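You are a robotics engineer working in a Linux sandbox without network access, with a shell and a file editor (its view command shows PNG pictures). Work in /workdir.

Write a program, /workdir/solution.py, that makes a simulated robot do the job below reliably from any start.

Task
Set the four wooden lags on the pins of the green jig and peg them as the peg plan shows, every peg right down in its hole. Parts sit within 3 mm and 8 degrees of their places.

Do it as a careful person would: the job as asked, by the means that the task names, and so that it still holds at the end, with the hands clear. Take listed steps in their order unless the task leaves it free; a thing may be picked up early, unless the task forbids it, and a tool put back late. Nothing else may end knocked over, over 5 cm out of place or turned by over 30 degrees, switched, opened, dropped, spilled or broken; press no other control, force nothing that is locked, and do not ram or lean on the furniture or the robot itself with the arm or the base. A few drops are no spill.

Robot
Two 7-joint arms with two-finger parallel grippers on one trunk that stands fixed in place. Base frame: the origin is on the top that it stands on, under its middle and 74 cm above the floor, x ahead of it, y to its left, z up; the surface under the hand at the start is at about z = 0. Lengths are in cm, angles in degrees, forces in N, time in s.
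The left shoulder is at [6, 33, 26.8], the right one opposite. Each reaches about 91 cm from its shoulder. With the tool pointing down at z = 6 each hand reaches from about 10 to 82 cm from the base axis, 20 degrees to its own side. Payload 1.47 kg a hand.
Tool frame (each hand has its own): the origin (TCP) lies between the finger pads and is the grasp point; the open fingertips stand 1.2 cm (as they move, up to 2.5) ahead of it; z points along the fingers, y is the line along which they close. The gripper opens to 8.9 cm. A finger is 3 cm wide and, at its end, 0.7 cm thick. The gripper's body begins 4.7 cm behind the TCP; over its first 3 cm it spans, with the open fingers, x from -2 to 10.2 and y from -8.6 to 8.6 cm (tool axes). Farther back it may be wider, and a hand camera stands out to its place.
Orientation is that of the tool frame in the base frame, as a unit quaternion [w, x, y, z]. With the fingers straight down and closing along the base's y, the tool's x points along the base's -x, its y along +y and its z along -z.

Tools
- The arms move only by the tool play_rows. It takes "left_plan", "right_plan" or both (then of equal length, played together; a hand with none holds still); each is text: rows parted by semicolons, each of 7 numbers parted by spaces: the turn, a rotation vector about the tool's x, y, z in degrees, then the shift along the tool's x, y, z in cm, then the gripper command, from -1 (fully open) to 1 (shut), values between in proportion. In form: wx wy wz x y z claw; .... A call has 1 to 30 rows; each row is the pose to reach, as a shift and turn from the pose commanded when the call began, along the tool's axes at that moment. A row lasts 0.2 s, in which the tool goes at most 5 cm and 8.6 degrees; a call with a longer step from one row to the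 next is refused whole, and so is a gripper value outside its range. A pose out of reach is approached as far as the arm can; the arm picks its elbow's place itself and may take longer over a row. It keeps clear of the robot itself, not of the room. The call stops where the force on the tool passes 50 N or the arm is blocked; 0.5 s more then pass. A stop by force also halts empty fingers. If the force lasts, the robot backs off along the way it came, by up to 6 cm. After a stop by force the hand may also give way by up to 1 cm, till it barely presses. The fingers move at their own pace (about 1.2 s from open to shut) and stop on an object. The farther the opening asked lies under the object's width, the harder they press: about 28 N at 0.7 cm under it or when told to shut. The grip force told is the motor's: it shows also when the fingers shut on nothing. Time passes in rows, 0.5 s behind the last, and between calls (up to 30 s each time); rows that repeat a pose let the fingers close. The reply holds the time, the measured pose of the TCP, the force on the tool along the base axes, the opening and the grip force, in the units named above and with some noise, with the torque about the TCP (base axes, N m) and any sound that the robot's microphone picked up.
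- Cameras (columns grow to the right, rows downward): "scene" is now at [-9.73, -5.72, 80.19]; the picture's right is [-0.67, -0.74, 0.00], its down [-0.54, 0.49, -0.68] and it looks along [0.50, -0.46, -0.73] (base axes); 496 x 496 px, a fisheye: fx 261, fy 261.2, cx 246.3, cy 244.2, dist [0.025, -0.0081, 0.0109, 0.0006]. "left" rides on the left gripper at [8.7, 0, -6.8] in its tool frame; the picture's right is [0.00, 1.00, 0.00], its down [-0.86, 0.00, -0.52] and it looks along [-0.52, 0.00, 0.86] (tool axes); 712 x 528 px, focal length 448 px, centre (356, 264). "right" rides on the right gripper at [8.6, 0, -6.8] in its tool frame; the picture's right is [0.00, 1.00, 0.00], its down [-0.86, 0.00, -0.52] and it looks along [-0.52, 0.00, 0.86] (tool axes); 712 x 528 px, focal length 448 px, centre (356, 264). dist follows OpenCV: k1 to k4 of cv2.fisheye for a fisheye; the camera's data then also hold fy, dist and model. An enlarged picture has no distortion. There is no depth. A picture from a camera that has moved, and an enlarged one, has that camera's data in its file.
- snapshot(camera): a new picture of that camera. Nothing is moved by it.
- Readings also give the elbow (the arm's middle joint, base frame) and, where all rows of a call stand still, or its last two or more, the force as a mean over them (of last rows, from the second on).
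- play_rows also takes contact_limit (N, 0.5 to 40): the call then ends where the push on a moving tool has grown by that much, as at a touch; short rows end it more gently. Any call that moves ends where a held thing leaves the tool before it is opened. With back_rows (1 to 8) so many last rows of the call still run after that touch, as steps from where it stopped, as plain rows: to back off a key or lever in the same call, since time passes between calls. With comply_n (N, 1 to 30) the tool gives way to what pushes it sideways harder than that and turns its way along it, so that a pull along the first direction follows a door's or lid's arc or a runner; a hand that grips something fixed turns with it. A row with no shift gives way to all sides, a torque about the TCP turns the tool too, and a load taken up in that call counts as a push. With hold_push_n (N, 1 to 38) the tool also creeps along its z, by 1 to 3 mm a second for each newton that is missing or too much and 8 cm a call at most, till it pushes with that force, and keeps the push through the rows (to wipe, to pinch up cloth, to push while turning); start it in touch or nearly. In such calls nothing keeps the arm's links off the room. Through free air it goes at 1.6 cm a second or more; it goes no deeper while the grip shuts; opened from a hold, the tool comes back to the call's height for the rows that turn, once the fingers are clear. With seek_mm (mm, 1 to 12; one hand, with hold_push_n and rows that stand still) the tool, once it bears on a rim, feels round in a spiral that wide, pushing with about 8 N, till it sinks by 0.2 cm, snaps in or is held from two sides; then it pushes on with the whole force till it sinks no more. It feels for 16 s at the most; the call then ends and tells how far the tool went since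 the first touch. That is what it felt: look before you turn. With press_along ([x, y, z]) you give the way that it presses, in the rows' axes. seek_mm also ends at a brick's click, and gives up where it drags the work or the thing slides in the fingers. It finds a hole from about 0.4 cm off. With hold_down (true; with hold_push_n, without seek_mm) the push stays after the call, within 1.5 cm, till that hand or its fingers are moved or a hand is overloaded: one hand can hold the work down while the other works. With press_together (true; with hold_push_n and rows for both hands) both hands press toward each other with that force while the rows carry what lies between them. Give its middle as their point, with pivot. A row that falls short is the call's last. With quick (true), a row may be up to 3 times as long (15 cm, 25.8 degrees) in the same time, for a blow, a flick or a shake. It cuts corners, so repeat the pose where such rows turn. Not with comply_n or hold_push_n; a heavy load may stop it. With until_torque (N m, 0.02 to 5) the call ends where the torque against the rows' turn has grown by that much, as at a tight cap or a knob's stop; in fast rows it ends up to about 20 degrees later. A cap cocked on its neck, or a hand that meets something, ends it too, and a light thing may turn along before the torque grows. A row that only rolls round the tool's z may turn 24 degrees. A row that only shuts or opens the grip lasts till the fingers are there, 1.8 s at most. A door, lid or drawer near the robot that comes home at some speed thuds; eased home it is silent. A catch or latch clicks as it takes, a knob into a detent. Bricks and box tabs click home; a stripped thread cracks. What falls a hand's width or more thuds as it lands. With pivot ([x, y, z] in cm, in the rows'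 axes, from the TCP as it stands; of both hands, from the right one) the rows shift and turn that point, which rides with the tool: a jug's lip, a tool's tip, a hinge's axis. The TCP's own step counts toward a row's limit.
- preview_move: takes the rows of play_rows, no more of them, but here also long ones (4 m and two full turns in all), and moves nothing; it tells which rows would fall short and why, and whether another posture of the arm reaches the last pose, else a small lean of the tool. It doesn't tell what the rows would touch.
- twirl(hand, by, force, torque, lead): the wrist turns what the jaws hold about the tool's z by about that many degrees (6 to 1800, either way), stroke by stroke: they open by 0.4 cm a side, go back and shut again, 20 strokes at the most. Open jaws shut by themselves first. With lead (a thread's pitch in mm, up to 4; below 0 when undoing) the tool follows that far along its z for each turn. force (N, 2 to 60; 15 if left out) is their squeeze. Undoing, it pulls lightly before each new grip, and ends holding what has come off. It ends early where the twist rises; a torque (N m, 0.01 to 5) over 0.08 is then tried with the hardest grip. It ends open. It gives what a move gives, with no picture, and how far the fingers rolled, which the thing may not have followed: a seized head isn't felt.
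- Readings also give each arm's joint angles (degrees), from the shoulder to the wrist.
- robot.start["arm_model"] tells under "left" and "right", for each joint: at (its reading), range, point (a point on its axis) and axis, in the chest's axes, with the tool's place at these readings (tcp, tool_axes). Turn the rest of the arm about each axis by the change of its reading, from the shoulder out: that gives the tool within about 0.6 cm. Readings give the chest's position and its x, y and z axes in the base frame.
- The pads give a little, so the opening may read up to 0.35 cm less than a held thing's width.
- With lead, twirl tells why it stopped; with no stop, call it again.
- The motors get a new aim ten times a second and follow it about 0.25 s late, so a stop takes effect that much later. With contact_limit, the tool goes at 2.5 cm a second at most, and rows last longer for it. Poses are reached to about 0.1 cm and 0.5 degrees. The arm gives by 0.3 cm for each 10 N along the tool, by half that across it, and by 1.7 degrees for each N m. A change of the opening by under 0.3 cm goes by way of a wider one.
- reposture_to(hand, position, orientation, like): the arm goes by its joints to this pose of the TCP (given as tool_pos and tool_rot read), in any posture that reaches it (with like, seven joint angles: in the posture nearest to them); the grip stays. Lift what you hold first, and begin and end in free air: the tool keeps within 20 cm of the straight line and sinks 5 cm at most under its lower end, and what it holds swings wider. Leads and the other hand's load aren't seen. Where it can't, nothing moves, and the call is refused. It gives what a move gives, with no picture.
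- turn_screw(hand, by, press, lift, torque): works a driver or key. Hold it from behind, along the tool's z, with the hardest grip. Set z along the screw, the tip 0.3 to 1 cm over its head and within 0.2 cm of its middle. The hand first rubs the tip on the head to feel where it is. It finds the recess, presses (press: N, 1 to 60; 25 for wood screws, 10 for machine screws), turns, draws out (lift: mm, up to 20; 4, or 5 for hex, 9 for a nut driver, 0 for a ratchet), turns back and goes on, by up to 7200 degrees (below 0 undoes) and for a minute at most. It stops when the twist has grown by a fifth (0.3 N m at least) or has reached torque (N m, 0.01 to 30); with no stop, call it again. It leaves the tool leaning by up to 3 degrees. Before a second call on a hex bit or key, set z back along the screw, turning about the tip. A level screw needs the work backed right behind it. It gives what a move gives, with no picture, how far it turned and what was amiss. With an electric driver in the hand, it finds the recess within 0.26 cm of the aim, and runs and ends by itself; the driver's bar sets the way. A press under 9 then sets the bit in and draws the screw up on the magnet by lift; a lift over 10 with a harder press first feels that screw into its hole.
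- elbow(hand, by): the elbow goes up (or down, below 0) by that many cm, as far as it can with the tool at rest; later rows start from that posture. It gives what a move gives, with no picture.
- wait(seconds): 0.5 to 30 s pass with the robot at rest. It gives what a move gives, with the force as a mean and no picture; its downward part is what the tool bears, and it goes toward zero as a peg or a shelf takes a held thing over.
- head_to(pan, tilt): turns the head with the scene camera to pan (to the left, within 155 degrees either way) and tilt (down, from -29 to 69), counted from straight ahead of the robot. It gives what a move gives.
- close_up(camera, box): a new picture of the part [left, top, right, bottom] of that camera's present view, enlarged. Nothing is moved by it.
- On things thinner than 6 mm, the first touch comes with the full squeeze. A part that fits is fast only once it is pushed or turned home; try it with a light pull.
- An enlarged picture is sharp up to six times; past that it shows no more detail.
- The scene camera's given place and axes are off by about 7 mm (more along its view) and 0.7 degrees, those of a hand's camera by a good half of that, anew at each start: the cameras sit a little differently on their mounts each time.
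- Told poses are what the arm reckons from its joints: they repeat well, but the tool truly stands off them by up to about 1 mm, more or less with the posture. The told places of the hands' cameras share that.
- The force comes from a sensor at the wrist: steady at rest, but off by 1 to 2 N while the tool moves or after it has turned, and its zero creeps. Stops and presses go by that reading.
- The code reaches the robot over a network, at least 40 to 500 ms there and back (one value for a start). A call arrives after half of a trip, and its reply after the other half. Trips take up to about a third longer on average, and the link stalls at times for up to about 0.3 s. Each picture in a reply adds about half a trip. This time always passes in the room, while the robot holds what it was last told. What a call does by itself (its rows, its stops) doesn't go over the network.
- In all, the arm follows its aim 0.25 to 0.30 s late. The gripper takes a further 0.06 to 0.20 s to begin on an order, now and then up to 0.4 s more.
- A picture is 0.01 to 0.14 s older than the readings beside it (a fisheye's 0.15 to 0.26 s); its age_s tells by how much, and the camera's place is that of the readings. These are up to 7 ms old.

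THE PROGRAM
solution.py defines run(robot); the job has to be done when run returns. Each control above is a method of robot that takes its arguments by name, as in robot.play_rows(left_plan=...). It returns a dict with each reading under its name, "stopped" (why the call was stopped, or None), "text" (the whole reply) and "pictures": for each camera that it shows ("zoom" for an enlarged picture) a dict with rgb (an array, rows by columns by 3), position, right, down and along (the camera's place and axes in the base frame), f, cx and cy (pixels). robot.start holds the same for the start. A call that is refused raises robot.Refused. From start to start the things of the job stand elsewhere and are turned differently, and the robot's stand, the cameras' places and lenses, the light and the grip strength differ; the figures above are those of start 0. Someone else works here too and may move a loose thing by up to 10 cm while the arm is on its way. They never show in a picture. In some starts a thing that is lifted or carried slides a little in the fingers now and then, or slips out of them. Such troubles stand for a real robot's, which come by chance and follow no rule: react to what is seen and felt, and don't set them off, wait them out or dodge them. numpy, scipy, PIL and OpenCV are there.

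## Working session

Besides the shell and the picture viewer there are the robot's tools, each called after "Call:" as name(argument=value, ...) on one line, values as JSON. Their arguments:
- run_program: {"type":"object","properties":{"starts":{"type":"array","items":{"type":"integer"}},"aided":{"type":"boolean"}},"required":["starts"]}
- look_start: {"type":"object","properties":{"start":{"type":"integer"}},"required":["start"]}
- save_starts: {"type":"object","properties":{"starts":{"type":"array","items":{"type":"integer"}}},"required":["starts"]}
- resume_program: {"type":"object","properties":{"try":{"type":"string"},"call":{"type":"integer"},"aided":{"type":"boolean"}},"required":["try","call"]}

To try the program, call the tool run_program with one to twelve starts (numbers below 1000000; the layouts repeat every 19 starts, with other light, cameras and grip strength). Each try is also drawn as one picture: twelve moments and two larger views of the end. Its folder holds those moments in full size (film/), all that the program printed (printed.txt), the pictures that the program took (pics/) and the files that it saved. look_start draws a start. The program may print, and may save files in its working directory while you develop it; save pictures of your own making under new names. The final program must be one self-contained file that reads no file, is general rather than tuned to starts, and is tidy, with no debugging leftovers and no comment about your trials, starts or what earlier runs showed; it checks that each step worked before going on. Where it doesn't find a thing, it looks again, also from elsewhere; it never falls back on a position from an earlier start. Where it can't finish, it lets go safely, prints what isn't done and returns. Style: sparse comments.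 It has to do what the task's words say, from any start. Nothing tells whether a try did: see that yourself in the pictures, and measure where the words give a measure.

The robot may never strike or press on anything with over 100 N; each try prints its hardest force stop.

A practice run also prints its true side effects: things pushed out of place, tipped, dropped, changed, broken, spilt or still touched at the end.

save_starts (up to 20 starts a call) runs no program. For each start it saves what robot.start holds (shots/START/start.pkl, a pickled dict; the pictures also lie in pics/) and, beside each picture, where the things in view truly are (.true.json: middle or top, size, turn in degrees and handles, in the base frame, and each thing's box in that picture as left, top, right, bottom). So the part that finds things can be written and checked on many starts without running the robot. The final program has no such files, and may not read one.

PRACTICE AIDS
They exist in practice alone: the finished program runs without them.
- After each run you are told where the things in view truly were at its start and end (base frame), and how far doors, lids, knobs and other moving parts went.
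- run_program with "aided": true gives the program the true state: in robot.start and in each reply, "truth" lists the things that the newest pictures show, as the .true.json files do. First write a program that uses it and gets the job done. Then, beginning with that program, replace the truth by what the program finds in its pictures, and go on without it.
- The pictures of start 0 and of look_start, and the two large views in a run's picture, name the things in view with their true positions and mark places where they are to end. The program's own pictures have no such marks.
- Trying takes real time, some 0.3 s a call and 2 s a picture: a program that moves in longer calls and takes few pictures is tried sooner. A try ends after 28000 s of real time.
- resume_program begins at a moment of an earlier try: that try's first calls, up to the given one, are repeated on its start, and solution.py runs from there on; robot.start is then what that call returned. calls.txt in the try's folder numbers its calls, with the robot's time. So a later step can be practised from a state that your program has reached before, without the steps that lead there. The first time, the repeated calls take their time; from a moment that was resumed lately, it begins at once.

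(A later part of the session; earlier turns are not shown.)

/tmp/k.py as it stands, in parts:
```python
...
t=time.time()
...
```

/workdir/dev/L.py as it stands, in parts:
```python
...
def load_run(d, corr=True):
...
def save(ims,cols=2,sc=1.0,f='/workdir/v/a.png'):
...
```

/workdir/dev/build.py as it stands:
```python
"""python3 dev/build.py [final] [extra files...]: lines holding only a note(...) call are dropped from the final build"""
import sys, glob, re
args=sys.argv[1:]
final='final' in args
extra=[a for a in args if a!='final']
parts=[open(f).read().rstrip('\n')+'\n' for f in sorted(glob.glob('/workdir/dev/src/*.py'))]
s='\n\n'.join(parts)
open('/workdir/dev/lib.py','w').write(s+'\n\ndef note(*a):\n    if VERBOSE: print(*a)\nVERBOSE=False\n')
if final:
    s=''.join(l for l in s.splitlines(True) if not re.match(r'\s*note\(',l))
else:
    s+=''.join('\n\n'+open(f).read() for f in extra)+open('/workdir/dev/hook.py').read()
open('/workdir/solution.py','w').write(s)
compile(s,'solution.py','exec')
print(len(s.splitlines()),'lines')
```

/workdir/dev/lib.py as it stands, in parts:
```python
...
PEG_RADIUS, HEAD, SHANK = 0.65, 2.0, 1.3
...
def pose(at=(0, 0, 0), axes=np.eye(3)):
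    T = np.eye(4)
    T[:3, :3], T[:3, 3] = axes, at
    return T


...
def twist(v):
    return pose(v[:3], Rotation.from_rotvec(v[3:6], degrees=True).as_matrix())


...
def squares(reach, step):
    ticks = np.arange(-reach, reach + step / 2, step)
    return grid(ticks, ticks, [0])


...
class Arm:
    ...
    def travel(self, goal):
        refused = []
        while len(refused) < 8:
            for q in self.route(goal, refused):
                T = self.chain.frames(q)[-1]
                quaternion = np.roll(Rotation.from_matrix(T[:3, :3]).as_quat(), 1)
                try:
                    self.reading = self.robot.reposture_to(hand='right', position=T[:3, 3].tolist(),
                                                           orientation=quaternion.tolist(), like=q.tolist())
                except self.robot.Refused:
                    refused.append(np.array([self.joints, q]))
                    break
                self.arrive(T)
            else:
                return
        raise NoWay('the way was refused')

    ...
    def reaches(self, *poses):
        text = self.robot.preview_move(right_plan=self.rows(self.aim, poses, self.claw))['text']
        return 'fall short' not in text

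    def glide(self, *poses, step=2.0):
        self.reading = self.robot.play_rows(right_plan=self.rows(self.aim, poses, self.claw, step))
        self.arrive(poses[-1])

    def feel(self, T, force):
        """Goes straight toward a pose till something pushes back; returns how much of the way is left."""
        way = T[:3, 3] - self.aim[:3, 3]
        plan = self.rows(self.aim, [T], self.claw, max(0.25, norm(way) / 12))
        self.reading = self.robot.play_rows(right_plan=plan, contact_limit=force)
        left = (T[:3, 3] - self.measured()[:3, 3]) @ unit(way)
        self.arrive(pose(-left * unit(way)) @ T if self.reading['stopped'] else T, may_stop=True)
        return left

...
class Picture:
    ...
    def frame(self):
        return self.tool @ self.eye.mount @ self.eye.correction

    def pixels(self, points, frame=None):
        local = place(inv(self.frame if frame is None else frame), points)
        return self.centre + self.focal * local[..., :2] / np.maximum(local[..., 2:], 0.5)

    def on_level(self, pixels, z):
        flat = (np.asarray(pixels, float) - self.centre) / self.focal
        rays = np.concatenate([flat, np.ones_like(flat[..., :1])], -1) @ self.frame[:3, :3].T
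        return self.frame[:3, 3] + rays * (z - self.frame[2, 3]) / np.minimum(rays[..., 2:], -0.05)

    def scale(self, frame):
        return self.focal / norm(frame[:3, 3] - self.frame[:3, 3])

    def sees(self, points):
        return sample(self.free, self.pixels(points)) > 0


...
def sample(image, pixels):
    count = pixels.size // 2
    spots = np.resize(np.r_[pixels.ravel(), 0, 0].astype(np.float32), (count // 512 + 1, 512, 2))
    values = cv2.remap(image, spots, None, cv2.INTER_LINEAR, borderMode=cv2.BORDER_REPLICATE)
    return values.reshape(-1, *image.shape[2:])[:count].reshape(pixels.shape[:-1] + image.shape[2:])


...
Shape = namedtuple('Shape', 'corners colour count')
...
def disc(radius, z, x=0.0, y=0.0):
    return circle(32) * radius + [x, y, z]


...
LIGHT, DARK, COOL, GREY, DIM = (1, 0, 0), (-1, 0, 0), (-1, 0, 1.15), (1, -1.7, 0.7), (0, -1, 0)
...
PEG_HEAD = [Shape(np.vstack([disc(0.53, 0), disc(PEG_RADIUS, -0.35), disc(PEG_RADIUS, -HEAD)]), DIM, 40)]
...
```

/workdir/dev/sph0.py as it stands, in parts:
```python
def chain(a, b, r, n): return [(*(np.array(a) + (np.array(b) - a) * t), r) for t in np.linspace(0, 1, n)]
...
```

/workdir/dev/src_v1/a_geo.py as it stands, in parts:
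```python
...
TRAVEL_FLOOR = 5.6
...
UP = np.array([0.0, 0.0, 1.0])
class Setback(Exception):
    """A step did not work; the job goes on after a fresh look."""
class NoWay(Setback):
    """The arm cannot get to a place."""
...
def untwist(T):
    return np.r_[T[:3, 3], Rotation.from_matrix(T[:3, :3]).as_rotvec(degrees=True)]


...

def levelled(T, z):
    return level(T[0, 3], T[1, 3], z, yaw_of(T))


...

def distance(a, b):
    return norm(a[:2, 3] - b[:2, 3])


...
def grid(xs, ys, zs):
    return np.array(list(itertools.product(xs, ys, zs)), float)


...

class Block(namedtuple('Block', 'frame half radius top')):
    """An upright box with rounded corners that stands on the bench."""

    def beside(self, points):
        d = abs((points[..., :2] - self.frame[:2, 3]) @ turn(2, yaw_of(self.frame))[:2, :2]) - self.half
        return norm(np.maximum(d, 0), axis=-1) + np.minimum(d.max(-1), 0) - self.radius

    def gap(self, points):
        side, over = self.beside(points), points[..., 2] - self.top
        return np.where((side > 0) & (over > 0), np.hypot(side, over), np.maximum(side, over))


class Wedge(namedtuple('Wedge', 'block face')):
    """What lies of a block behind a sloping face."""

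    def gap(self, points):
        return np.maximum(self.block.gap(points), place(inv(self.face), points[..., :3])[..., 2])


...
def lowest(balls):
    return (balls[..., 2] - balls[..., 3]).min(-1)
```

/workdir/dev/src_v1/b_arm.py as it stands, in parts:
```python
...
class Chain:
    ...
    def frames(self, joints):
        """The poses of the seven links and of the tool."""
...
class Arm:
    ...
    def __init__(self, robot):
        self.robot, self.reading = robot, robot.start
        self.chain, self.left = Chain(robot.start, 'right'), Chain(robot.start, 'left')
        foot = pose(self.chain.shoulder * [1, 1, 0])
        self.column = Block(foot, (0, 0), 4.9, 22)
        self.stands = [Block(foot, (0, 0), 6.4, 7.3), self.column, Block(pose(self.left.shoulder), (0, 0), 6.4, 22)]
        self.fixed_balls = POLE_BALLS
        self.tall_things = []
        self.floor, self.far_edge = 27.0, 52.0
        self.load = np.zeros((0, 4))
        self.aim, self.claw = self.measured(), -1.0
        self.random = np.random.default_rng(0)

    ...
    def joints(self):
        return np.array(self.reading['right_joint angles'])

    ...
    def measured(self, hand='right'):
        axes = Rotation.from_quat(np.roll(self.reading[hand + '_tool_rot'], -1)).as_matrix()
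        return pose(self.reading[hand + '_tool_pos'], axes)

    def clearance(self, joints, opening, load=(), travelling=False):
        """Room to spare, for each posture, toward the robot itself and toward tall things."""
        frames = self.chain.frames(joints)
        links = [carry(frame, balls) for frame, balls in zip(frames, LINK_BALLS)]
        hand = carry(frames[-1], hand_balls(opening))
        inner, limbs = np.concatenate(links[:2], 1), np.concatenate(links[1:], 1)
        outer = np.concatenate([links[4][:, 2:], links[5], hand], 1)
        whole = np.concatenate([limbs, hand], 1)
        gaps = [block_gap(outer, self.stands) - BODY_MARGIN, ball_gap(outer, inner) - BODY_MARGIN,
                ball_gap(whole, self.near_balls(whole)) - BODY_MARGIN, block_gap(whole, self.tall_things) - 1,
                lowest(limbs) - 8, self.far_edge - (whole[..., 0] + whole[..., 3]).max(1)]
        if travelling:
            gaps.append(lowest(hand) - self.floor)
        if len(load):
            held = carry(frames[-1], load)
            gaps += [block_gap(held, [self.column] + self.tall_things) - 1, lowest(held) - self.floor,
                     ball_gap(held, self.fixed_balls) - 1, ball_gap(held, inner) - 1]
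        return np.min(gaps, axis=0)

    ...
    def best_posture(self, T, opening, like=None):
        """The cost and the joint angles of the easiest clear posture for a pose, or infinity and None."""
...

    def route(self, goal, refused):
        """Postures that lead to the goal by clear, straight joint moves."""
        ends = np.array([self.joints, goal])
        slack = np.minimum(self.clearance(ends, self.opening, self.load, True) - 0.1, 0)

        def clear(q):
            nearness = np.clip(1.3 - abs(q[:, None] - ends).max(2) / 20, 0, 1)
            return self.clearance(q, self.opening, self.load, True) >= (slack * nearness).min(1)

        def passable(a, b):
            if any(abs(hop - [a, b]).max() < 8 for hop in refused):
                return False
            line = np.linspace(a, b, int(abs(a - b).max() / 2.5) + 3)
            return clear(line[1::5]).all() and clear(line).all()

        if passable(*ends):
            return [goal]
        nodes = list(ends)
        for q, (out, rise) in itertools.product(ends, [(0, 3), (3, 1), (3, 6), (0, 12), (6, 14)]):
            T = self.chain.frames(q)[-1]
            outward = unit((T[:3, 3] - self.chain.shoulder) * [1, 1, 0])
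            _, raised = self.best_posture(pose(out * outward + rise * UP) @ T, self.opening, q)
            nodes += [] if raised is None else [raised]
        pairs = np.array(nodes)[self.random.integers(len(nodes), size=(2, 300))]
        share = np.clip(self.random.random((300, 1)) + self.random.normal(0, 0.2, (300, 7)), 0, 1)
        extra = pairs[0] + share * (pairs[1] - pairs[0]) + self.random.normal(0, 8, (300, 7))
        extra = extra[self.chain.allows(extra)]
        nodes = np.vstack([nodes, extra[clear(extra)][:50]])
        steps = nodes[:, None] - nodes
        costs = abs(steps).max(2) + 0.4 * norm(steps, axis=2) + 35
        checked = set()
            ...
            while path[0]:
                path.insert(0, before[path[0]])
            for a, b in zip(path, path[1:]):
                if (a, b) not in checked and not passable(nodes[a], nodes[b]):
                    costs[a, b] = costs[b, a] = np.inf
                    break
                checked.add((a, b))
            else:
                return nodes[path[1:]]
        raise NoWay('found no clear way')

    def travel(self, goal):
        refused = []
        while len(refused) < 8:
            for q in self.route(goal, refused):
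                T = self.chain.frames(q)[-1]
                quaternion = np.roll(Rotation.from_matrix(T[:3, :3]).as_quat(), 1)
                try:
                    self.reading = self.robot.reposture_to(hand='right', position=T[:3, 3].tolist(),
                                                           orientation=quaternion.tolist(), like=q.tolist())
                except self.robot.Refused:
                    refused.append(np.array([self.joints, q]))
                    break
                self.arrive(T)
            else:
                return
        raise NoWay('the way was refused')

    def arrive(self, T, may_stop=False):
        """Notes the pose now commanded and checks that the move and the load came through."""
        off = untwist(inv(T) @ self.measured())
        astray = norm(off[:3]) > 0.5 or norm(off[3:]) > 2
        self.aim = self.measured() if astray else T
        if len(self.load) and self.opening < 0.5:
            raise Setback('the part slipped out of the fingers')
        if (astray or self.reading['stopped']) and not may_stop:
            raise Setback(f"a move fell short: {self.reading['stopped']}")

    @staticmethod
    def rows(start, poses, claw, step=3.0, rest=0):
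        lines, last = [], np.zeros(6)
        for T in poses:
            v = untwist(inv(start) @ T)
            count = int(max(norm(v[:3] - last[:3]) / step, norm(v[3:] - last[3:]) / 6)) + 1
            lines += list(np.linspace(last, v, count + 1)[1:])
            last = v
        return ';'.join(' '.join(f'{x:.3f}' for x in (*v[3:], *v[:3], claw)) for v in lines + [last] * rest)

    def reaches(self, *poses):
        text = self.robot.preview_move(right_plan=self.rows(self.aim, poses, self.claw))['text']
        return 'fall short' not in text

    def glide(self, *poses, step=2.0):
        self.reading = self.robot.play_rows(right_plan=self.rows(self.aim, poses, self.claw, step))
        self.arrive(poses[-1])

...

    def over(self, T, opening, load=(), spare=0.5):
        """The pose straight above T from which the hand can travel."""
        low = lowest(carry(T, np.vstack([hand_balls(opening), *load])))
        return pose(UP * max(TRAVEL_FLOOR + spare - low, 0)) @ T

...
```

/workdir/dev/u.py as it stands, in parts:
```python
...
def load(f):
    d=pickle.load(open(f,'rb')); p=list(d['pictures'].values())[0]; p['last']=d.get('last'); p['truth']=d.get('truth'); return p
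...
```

View /workdir/v/a.png

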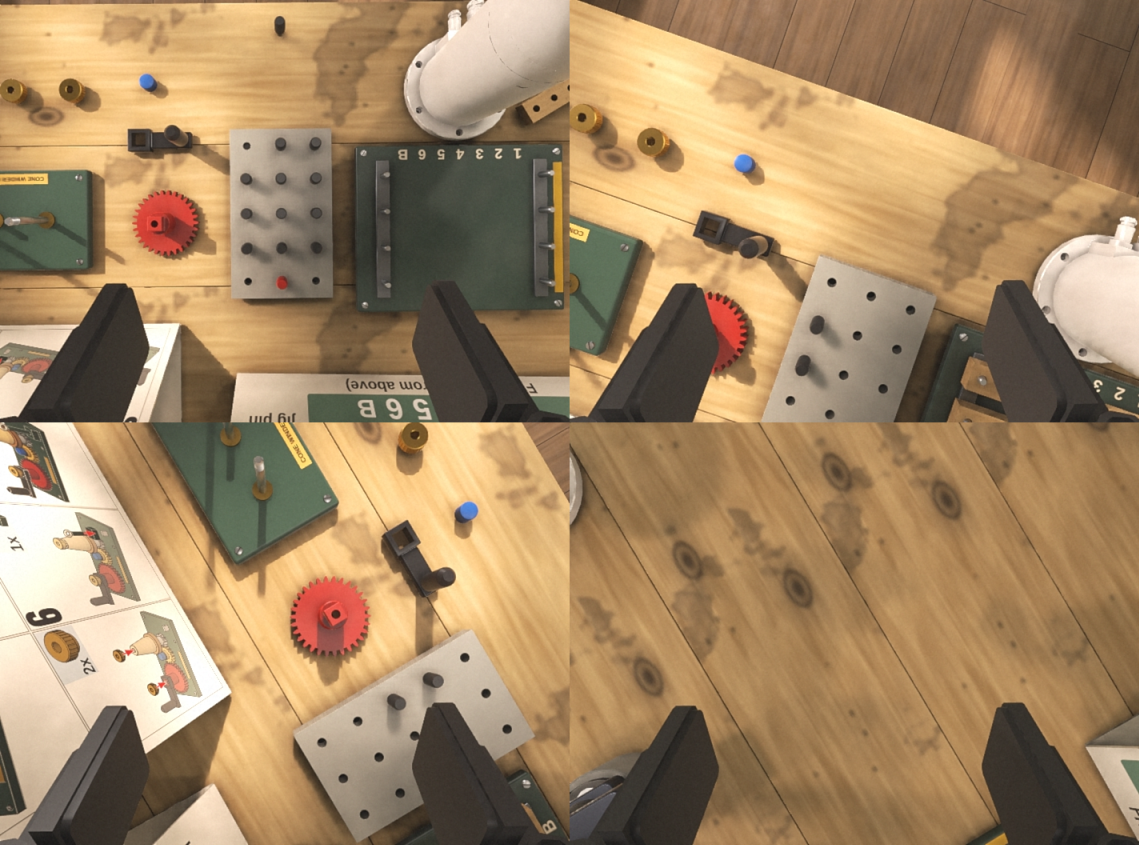

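```bash
cd /workdir && sed -n 1,60p runs/012_start8/notes.txt | cut -c1-170; cat > /tmp/y.py <<'E'
import sys,glob,re,collections; sys.path.insert(0,'dev')
from L import *
S=collections.Counter(); ST=collections.Counter()
for d in sorted(glob.glob('runs/01[0-4]_start*')):
    R=load_run(d.split('/')[1])
    for e in R.log:
        o=e.get('out',{})
        for l in o.get('text','').split('\n'):
            if 'sound' in l or 'heard' in l: S[re.sub(r'[\d.]+','#',l)[:120]]+=1
        if o.get('stopped'): ST[re.sub(r'-?[\d.]+','#',o['stopped'])[:170]]+=1
for k,v in S.most_common(): print(v,k)
for k,v in ST.most_common(): print(v,k)
print(R.log[-2]['out'].keys())
E
python3 /tmp/y.py
```

```text
[12s c7 p3] jig [ 22.99 -37.84] 0.08
[17s c9 p4] card [ 47.99 -36.21  13.29] -7.52 00b 01b 04b 06r 11b 12b 15b 22b 23b 24b 30b 33b 35b 
[34s c15 p7] calibrated 0.83 [ 22.97 -38.01] 0.14 [-0.57 -0.15  0.08  0.02  0.64  0.03]
[34s c15 p7] LAG 0 [34.4  -8.28] 92.31 hold [-2.61  0.    1.71] 35.00 [  16.4    -7.4    10.04  156.96   69.2    35.44 -126.  ] [ -59.1   -30.96   -3.73  169.62   14.37  
[43s c18 p8] hover 1.00 [-0.09 -0.06  0.   -0.   -0.    0.07]
[50s c21 p8] gripped 2.60 25.90 [-0.1, -0.1, 0.4]
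[55s c25 p9] held 0.99 [ 0.02  0.02 -0.06 -0.   -0.04  0.08] jig 0.68 [-0.05 -0.    0.    0.    0.    0.06]
[60s c27 p9] down -0.07 [0.2, 0.0, -0.2]
[63s c30 p10] seated 0.97 [-0.01  0.02 -0.04  1.14 -0.26  0.03]
[63s c30 p10] LAG 1 [ 23.34 -11.03] 90.62 hold [-0.1  0.   1.7] 25.00 [ 50.33 -30.96  -2.57 177.68  47.8   20.93 -86.  ] [ -43.16  -43.28   -0.54  175.11   18.97   67.15 
[67s c33 p10] REFUSED reposture_to it found no way there; nothing moved
[69s c35 p10] REFUSED reposture_to it found no way there; nothing moved
[71s c37 p10] REFUSED reposture_to it found no way there; nothing moved
[72s c39 p10] REFUSED reposture_to it found no way there; nothing moved
[74s c41 p10] REFUSED reposture_to it found no way there; nothing moved
[76s c43 p10] REFUSED reposture_to it found no way there; nothing moved
[78s c45 p10] REFUSED reposture_to it found no way there; nothing moved
[79s c47 p10] REFUSED reposture_to it found no way there; nothing moved
[79s c47 p10] SETBACK the way was refused 
[96s c60 p15] LAG 1 [ 23.37 -11.14] 90.64 hold [-0.1  0.   1.7] 25.00 [ 50.18 -31.14  -2.8  177.78  47.42  21.06 -86.  ] [ -43.16  -43.28   -0.54  175.11   18.97   67.15 
[98s c62 p15] REFUSED reposture_to it found no way there; nothing moved
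[101s c64 p15] REFUSED reposture_to it found no way there; nothing moved
[102s c66 p15] REFUSED reposture_to it found no way there; nothing moved
[104s c68 p15] REFUSED reposture_to it found no way there; nothing moved
[105s c70 p15] REFUSED reposture_to it found no way there; nothing moved
[107s c72 p15] REFUSED reposture_to it found no way there; nothing moved
[108s c74 p15] REFUSED reposture_to it found no way there; nothing moved
[110s c76 p15] REFUSED reposture_to it found no way there; nothing moved
[110s c76 p15] SETBACK the way was refused 
[125s c89 p20] LAG 1 [ 23.37 -11.18] -89.35 hold [-0.61  0.    1.71] 35.00 [ 83.49   5.01 -19.78 139.18 -14.63  68.51 162.  ] [ -50.09  -29.35   -0.69  168.99   22.32   7
[134s c92 p21] hover 1.00 [-0.04  0.02  0.   -0.   -0.   -0.02]
[141s c95 p21] gripped 2.60 26.10 [0.0, -0.3, 0.6]
[151s c99 p22] held 0.98 [-0.01  0.02 -0.05 -0.    0.3  -0.13] jig 0.72 [-0.01  0.01  0.    0.    0.    0.03]
[156s c101 p22] down -0.02 [0.1, -0.1, 0.4]
[158s c104 p23] seated 0.97 [-0.02  0.03 -0.07  0.99 -0.24  0.12]
[158s c104 p23] LAG 2 [ 17.9  -10.86] -94.39 hold [-0.61  0.    1.71] 35.00 [118.2    3.7  -48.28 141.78  -7.04  69.69 168.  ] [ -41.14  -22.19   -1.99  164.18   26.54   
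[169s c108 p24] hover 1.00 [-0.05  0.01  0.   -0.   -0.    0.02]
[176s c111 p24] gripped 2.60 25.80 [0.3, 0.0, 0.1]
[186s c115 p25] held 0.98 [-0.02  0.02 -0.07 -0.   -0.05  0.13] jig 0.69 [0.02 0.03 0.   0.   0.   0.  ]
[191s c117 p25] down -0.07 [-0.1, -0.3, 0.5]
[194s c120 p26] seated 0.98 [-0.02  0.   -0.06  1.23 -0.17 -0.06]
[194s c120 p26] LAG 3 [  7.11 -14.39] -91.57 hold [1.9 0.  1.7] 25.00 [ 42.69 -33.68  48.83 164.48  23.11  67.89 158.  ] [ -23.71  -26.19   -2.29  165.89   26.48   54.76 
[203s c123 p27] hover 1.00 [-0.06 -0.06  0.    0.    0.    0.07]
[209s c126 p27] gripped 2.60 26.30 [-0.2, -0.3, 0.2]
[219s c130 p28] held 0.99 [-0.05  0.02 -0.09 -0.   -0.27  0.03] jig 0.70 [ 0.04 -0.02  0.    0.    0.    0.02]
[224s c132 p28] down -0.05 [-0.5, -0.2, 0.8]
[226s c135 p29] seated 0.98 [-0.01 -0.02 -0.02  1.22  0.19 -0.09]
[231s c138 p30] rack [ 20.93 -59.54] bbbbbbbbbbbbr
[231s c138 p30] PEG (0, 1) [ 24.92 -55.53] 70.00 170.24 42.00 [  45.9   -33.68  -55.52  160.18  -16.69   84.78 -156.  ]
[235s c141 p31] hover 1.00 [ 0.08 -0.01]
[241s c144 p31] gripped 1.27 25.70 [0.3, -0.1, 0.3]
[246s c147 p32] held 0.71 [-0.05  0.02] lag 0.95 [-0.02 -0.01  0.01]
[252s c150 p32] down 0.04 [-0.1, 0.1, 0.8]
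[255s c153 p33] check 1.00 [-0.01 -0.  ]
[255s c153 p33] PEG (0, 0) [ 20.92 -55.54] -120.00 -109.75 42.00 [ 31.19 -30.06  17.76 167.73  -8.82  79.6  158.  ]
[264s c157 p34] hover 1.00 [0.   0.04]
[271s c160 p34] gripped 1.27 26.20 [0.0, -0.2, 0.4]
[275s c163 p35] held 0.96 [0.01 0.02] lag 0.99 [ 0.03  0.03 -0.01]
[280s c166 p35] down -0.02 [0.0, 0.2, 0.5]
[282s c169 p36] check 1.00 [0.04 0.  ]
251 stopped in row # (right hand): the force on the tool changed by as much as was asked; the commanded pose now lies on the row's line, as far along as the tool got
10 stopped in row # (right hand): it sank and bears again, or is held from two sides; the commanded pose is now the measured one
3 stopped (right hand): the held thing left the tool; the commanded pose is now the measured one
1 stopped in row # (right hand): the held thing left the tool; the commanded pose is now the measured one
dict_keys(['stopped', 'text', 'time', 'left_tool_pos', 'left_tool_rot', 'left_wrist_force', 'left_torque', 'left_opening', 'left_finger_force', 'left_joint angles', 'left_elbow', 'right_tool_pos', 'right_tool_rot', 'right_wrist_force', 'right_torque', 'right_opening', 'right_finger_force', 'right_joint angles', 'right_elbow', 'chest position', 'chest axes', 'head pan, tilt', 'truth'])
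```

```bash
cd /workdir && cat > /tmp/y.py <<'E'
import sys,glob,re,collections; sys.path.insert(0,'dev')
from L import *
S=collections.Counter()
E=[]
for d in sorted(glob.glob('runs/01[2-4]_start*')):
    R=load_run(d.split('/')[1]); cmd=None; prev=None
    for e in R.log:
        o=e.get('out',{})
        for l in o.get('text','').split('\n'):
            S[re.sub(r'-?[\d.]+','#',l)[:60]]+=1
        if 'right_tool_pos' not in o: continue
        M=pose(o['right_tool_pos'],Rotation.from_quat(np.roll(o['right_tool_rot'],-1)).as_matrix())
        kw=e['kw']
        if e['name']=='reposture_to':
            cmd=pose(kw['position'],Rotation.from_quat(np.roll(kw['orientation'],-1)).as_matrix())
        elif 'right_plan' in kw and cmd is not None and e['name']=='play_rows':
            v=np.array(kw['right_plan'].split(';')[-1].split(),float); c0=cmd; cmd=cmd@twist(np.r_[v[3:6],v[:3]])
            if kw.get('contact_limit')==6:
                E.append(np.r_[prev[:3,3]-c0[:3,3], (M[:3,3]-cmd[:3,3]), Rotation.from_matrix(prev[:3,:3]@c0[:3,:3].T).as_rotvec(degrees=True),Rotation.from_matrix(M[:3,:3]@c0[:3,:3].T).as_rotvec(degrees=True),o['right_opening']])
        if o['stopped'] or 'seek_mm' in kw: cmd=None
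        prev=M
for k,v in S.most_common(): 
    if not re.match('left_|right_|chest|head|time',k): print(v,k)
E=np.array(E)
for nm,m in (('lag',E[:,-1]>2),('peg',E[:,-1]<2)):
    print(nm,m.sum()); print(E[m].mean(0)); print(E[m].std(0)); print(abs(E[m]).max(0)); print(E[m&(E[:,5]>0.9)])
E
python3 /tmp/y.py
```

```text
1793 right joints allow a turn about the tool's z of: [#, #]
870 taken
152 stopped in row # (right hand): the force on the tool changed
33 
19 left joints allow a turn about the tool's z of: [#, #]
3 the right tool went since the first touch: [#, #, #]
3 stopped (right hand): the held thing left the tool; the comm
1 stopped in row # (right hand): it sank and bears again, or i
1 stopped in row # (right hand): the held thing left the tool;
lag 54
[-0.01   0.005 -0.011  0.015 -0.006  0.541  0.017  0.031 -0.015  0.019  0.037  0.002  2.598]
[0.036 0.026 0.022 0.024 0.026 0.367 0.159 0.099 0.157 0.164 0.091 0.123 0.009]
[0.086 0.058 0.065 0.061 0.081 2.111 0.372 0.225 0.345 0.374 0.289 0.304 2.61 ]
[[-0.046  0.022 -0.039 -0.006 -0.038  2.111 -0.026  0.157 -0.137  0.135  0.139  0.024  2.61 ]
 [-0.037 -0.018 -0.032 -0.017  0.022  2.008 -0.061  0.079  0.098  0.018  0.     0.08   2.6  ]
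 [ 0.032  0.039  0.028  0.022 -0.001  2.028 -0.075 -0.026 -0.092 -0.075 -0.062  0.067  2.6  ]]
peg 97
[-0.021 -0.003 -0.001  0.004 -0.014  0.506  0.006 -0.009 -0.049  0.014  0.    -0.035  1.279]
[0.035 0.03  0.031 0.028 0.028 0.025 0.127 0.122 0.122 0.117 0.122 0.128 0.007]
[0.096 0.11  0.072 0.073 0.139 0.563 0.349 0.261 0.396 0.319 0.325 0.348 1.29 ]
[]
```

```bash
cd /workdir && python3 - <<'E'
import re
p='dev/src/a_geo.py'; s=open(p).read()
a=s.index("class Block("); b=s.index("class Wedge(")
s=s[:a]+'''def outside(side, over):
    return np.where((side > 0) & (over > 0), np.hypot(side, over), np.maximum(side, over))


class Block(namedtuple('Block', 'frame half radius depth')):
    """A box with rounded corners that reaches down from its frame."""

    def beside(self, points):
        d = abs((points[..., :3] - self.frame[:3, 3]) @ self.frame[:3, :2]) - self.half
        return outside(d[..., 0], d[..., 1]) - self.radius

    def gap(self, points):
        height = (points[..., :3] - self.frame[:3, 3]) @ self.frame[:3, 2]
        return outside(self.beside(points), np.maximum(height, -height - self.depth))


def stump(frame, half, radius, top):
    return Block(levelled(frame, top), half, radius, top + 50)


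'''+s[b:]
s=s.replace('''def levelled(T, z):''','''def tilt_of(T):
    return np.degrees(np.arccos(np.clip(T[2, 2], -1, 1)))


def levelled(T, z):''')
s=s.replace('''def distance(a, b):''','''def backed(tool, height):
    """A tool pose drawn upward along the faces of its fingers."""
    way = UP - tool[2, 1] * tool[:3, 1]
    return pose(height * way / max(way[2], 0.4)) @ tool


def distance(a, b):''')
open(p,'w').write(s)

p='dev/src/b_arm.py'; s=open(p).read()
s=s.replace('''        foot = pose(self.chain.shoulder * [1, 1, 0])
        self.column = Block(foot, (0, 0), 4.9, 22)
        self.stands = [Block(foot, (0, 0), 6.4, 7.3), self.column, Block(pose(self.left.shoulder), (0, 0), 6.4, 22)]
''','''        self.column = stump(pose(self.chain.shoulder), (0, 0), 4.9, 22)
        self.stands = [self.column, stump(self.column.frame, (0, 0), 6.4, 7.3),
                       stump(pose(self.left.shoulder), (0, 0), 6.4, 22)]
''')
s=s.replace('''        self.load = np.zeros((0, 4))
''','''        self.load, self.refused = np.zeros((0, 4)), np.zeros((0, 7))
''')
s=s.replace('''lowest(limbs) - 8, self.far_edge - (whole[..., 0] + whole[..., 3]).max(1)]''','''lowest(limbs) - 8, self.far_edge - (whole[..., 0] + whole[..., 3]).max(1),
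                abs(joints[:, None] - self.refused).max(2).min(1, initial=99) / 4 - 2]''')
s=s.replace('''    def route(self, goal, refused):
        """Postures that lead to the goal by clear, straight joint moves."""''','''    def route(self, goal):
        """Postures that lead to the goal by clear, straight joint moves; none if no way is found."""''')
s=s.replace('''            if any(abs(hop - [a, b]).max() < 8 for hop in refused):
                return False
''','')
s=s.replace('''            _, raised = self.best_posture(pose(out * outward + rise * UP) @ T, self.opening, q)
            nodes += [] if raised is None else [raised]''','''            _, freer = self.best_posture(pose(out * outward + rise * UP) @ T, self.opening, q)
            nodes += [] if freer is None else [freer]''')
s=s.replace('''                return nodes[path[1:]]
        raise NoWay('found no clear way')''','''                return list(nodes[path[1:]])
        return []''')
a=s.index("    def travel(self"); b=s.index("    @staticmethod")
s=s[:a]+'''    def travel(self, goal):
        """Follows a route; a hop that is refused is halved, and the end of a short one is shunned from then on."""
        hops = self.route(goal) or self.route(goal)
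        if not hops:
            raise NoWay('found no clear way')
        while hops:
            T = self.chain.frames(hops[0])[-1]
            quaternion = np.roll(Rotation.from_matrix(T[:3, :3]).as_quat(), 1)
            try:
                self.reading = self.robot.reposture_to(hand='right', position=T[:3, 3].tolist(),
                                                       orientation=quaternion.tolist(), like=hops[0].tolist())
            except self.robot.Refused:
                if abs(hops[0] - self.joints).max() < 30:
                    self.refused = np.vstack([self.refused, hops[0]])
                    raise NoWay('the way was refused') from None
                hops.insert(0, (hops[0] + self.joints) / 2)
            else:
                hops.pop(0)
                self.arrive(T)

    def arrive(self, T, may_stop=False):
        """Notes the pose now commanded and checks that the move and the load came through."""
        off = untwist(inv(T) @ self.measured())
        error = max(norm(off[:3]), norm(off[3:]) / 4)
        self.aim = self.measured() if error > 0.2 else T
        if len(self.load) and self.opening < 0.4:
            self.load = self.load[:0]
            raise Setback('the part slipped out of the fingers')
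        if (error > 1.2 or self.reading['stopped']) and not may_stop:
            raise Setback(f"a move fell short ({self.reading['stopped'] or 'out of reach'})")

'''+s[b:]
a=s.index("    def reaches(self"); b=s.index("    def glide(")
s=s[:a]+s[b:]
s=s.replace('''        """The pose straight above T from which the hand can travel."""''','''        """The pose above T from which the hand can travel."""''')
s=s.replace('''return pose(UP * max(TRAVEL_FLOOR + spare - low, 0)) @ T''','''return backed(T, max(TRAVEL_FLOOR + 0.5 - low, 0))''').replace('load=(), spare=0.5):','load=()):')
open(p,'w').write(s)
E
cat > dev/t_peg2.py <<'E'
import sys,glob,re,time,copy; sys.path.insert(0,'dev')
from L import *
def hues(picture):
    r, g, b = np.log(cv2.GaussianBlur(picture.rgb, (0, 0), 1.2) + 3).transpose(2, 0, 1)
    return np.dstack([g - r, g - b, g])
if __name__=='__main__':
    ims=[]
    for run in ('012_start9','012_start8','014_start15','014_start12','012_start4','012_start6'):
        R=load_run(run); cells=grid(np.arange(-5,50,.25),np.arange(-95,25,.25),[0]).reshape(220,480,3)
        seen=0; bare=0; acc=0
        for k in (1,2,3):
            p=R.P[k]; h=sample(hues(p),p.pixels(cells)); s=p.sees(cells)
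            med=np.median(h[s],0); print(run,k,med,end=' ')
            d=h-med
            b=(abs(d[...,0])<0.2)&(d[...,1]>-0.28)&s
            seen=seen|s; bare=bare|b; acc=np.where(s[...,None],sample(p.rgb,p.pixels(cells)),acc)
        print()
        ims+=[acc,np.where(bare,255,np.where(seen,0,128))]
    save(ims,4,0.8)
E
python3 dev/build.py && python3 dev/t_peg2.py
```

```text
1270 lines
012_start9 1 [-0.196  0.346  4.914] 012_start9 2 [-0.181  0.324  4.811] 012_start9 3 [-0.247  0.402  4.791] 
012_start8 1 [-0.118  0.286  5.089] 012_start8 2 [-0.115  0.283  5.008] 012_start8 3 [-0.145  0.336  5.022] 
014_start15 1 [-0.201  0.339  4.816] 014_start15 2 [-0.191  0.319  4.673] 014_start15 3 [-0.224  0.372  4.739] 
014_start12 1 [-0.241  0.376  4.752] 014_start12 2 [-0.234  0.37   4.756] 014_start12 3 [-0.255  0.409  4.699] 
012_start4 1 [-0.177  0.335  4.589] 012_start4 2 [-0.18   0.355  4.573] 012_start4 3 [-0.202  0.398  4.68 ] 
012_start6 1 [-0.131  0.295  4.813] 012_start6 2 [-0.094  0.29   4.811] 012_start6 3 [-0.151  0.348  4.785] 
```

View /workdir/v/a.png

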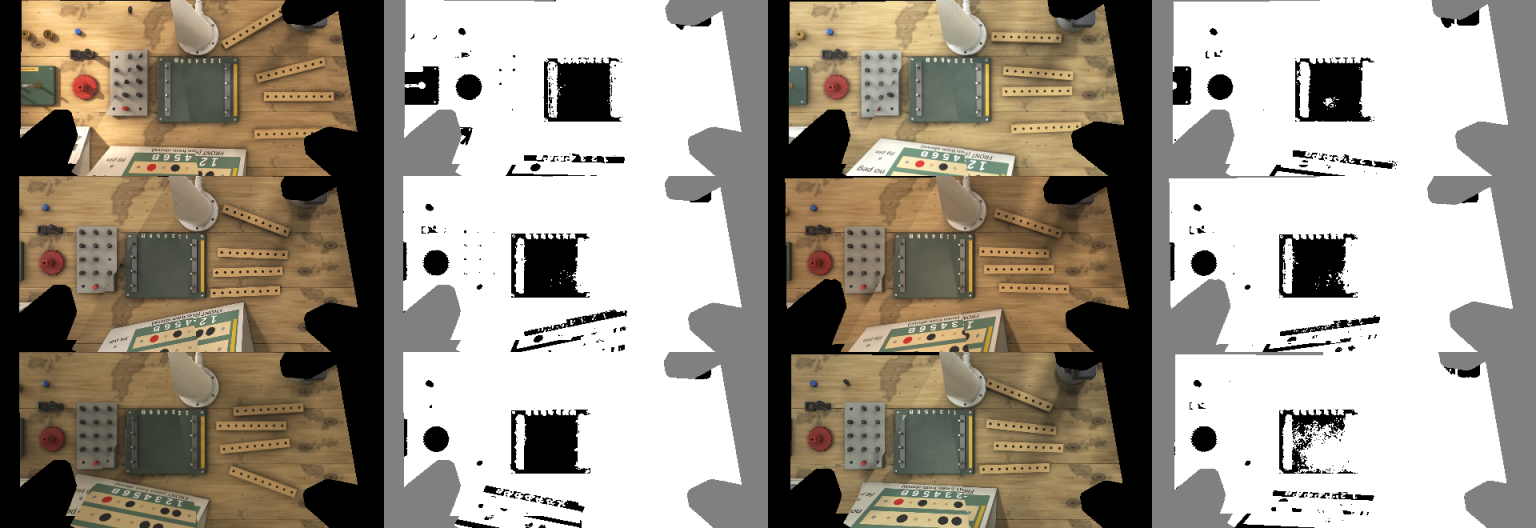

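```bash
cd /workdir && sed -i 's/b=(abs(d\[...,0\])<0.2)&(d\[...,1\]>-0.28)&s/b=(d[...,0]>-0.25)\&(d[...,1]-d[...,0]>-0.17)\&(d[...,2]>-0.9)\&s/' dev/t_peg2.py && python3 dev/t_peg2.py >/dev/null
```

```text
(no output)
```

View /workdir/v/a.png

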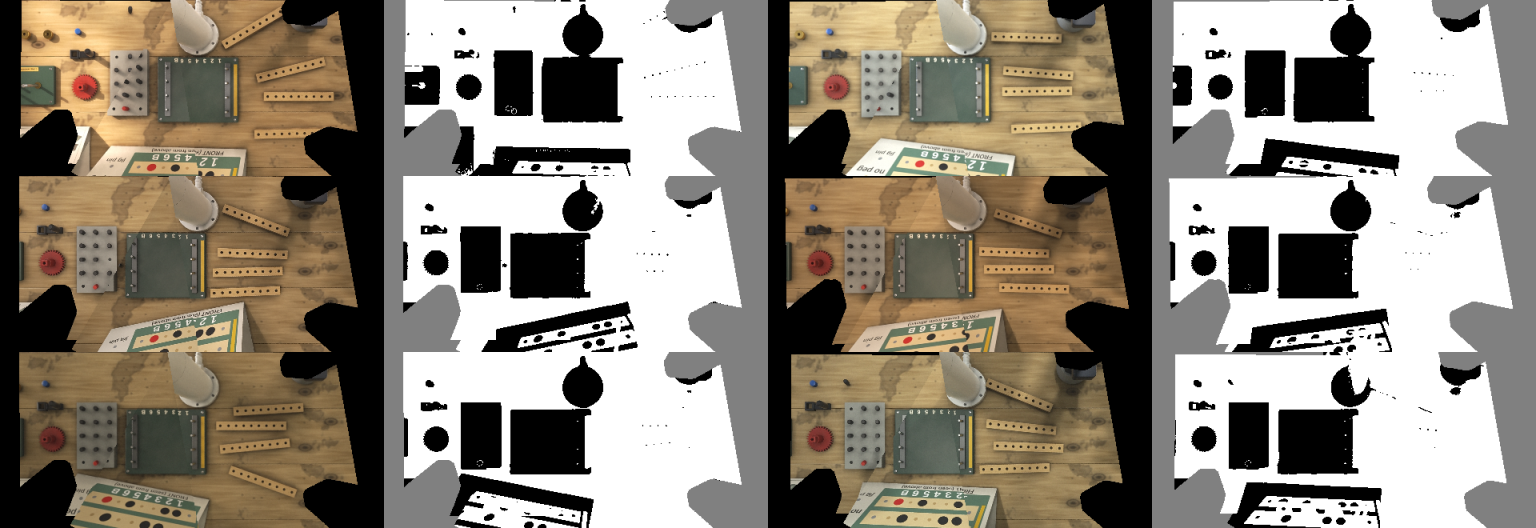

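```bash
cd /workdir && cat > dev/t_peg2.py <<'E'
import sys,glob,re,time,copy; sys.path.insert(0,'dev')
from L import *
PEG_MODEL = PEG_HEAD + [Shape(np.vstack([disc(0.38, -HEAD), disc(0.38, -3.0), disc(0.27, -HEAD - SHANK)]), DIM, 20)]
def hues(picture):
    r, g, b = np.log(cv2.GaussianBlur(picture.rgb, (0, 0), 1.2) + 3).transpose(2, 0, 1)
    return np.dstack([g - r, g - b, g])
def peg_view(picture, grey):
    green, yellow, light = (hues(picture) - grey).transpose(2, 0, 1)
    light = np.minimum(light + 8 * np.clip(green + 0.02, 0, 0.12) + 5 * np.clip(yellow - 0.1, 0, 0.2), 0)
    size = int(4.2 * picture.scale(pose(picture.on_level(picture.centre, 2))))
    dark = cv2.morphologyEx(light * picture.free, cv2.MORPH_BLACKHAT, np.ones((size | 1,) * 2, np.uint8))
    black = np.min([(dark - 0.33) / 0.2, (0.02 - green) / 0.04, (0.17 - yellow) / 0.12, (yellow + 0.3) / 0.1], axis=0)
    view = copy.copy(picture)
    view.rgb = np.dstack([100 * np.clip(0.5 - np.maximum(black, (-green - 0.65) / 0.3), 0, 1)] * 3)
    return view
if __name__=='__main__':
  ims=[]
  for s,jy in ((13,-33),(15,-43),(17,-33)):
    R=load_run(f'014_start{s}')
    ks=[int(re.search(r'p(\d+)\]',l)[1]) for l in open(f'runs/014_start{s}/notes.txt') if 'pegview' in l]
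    T={tuple(t['centre']):(t['name'][0],t['yaw'],t['tilt']) for k in ks for t in R.P[k].truth if t['name'].endswith('peg')}
    print(s,[(c,v) for c,v in T.items() if v[2]>2 or c[2] not in (2.2,3.4)])
    p=R.P[ks[1]]
    grey=np.median(sample(hues(p),p.pixels(squares(5,0.5)+[21,jy-21.5,1.8])),axis=0); print(grey)
    for k in (ks[0],ks[-1]): ims+=[R.P[k].rgb,peg_view(R.P[k],grey).rgb*2.5]
  save(ims,4,0.55)
E
python3 dev/t_peg2.py
```

```text
13 [((17.4, -52.8, 3.5), ('b', -85.0, 0)), ((25.4, -52.0, 3.5), ('r', 119.0, 0)), ((16.3, -55.7, 2.5), ('b', 84.0, 90)), ((28.5, -39.4, 4.7), ('b', 144.0, 0)), ((23.3, -32.8, 3.5), ('b', -69.0, 84))]
[-0.102  0.141  4.919]
15 [((20.3, -67.4, 2.5), ('b', -55.0, 90)), ((22.9, -37.5, 1.9), ('b', -1.0, 90)), ((27.3, -40.0, 1.9), ('b', -172.0, 90)), ((22.8, -57.2, 1.7), ('b', 94.0, 0)), ((15.4, -56.4, 1.2), ('b', 171.0, 115)), ((26.0, -45.6, 4.7), ('b', -169.0, 0)), ((26.8, -64.5, 2.5), ('b', 162.0, 90))]
[-0.058  0.092  4.935]
17 [((27.1, -33.5, 1.9), ('b', 0.0, 90)), ((18.5, -50.5, 2.5), ('b', -115.0, 90)), ((32.1, -47.5, 0.7), ('b', -124.0, 90)), ((25.2, -43.3, 4.7), ('b', -140.0, 0)), ((18.7, -38.0, 1.9), ('b', -7.0, 90)), ((2.8, -58.3, 1.7), ('b', -152.0, 0))]
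[-0.091  0.098  4.849]
```

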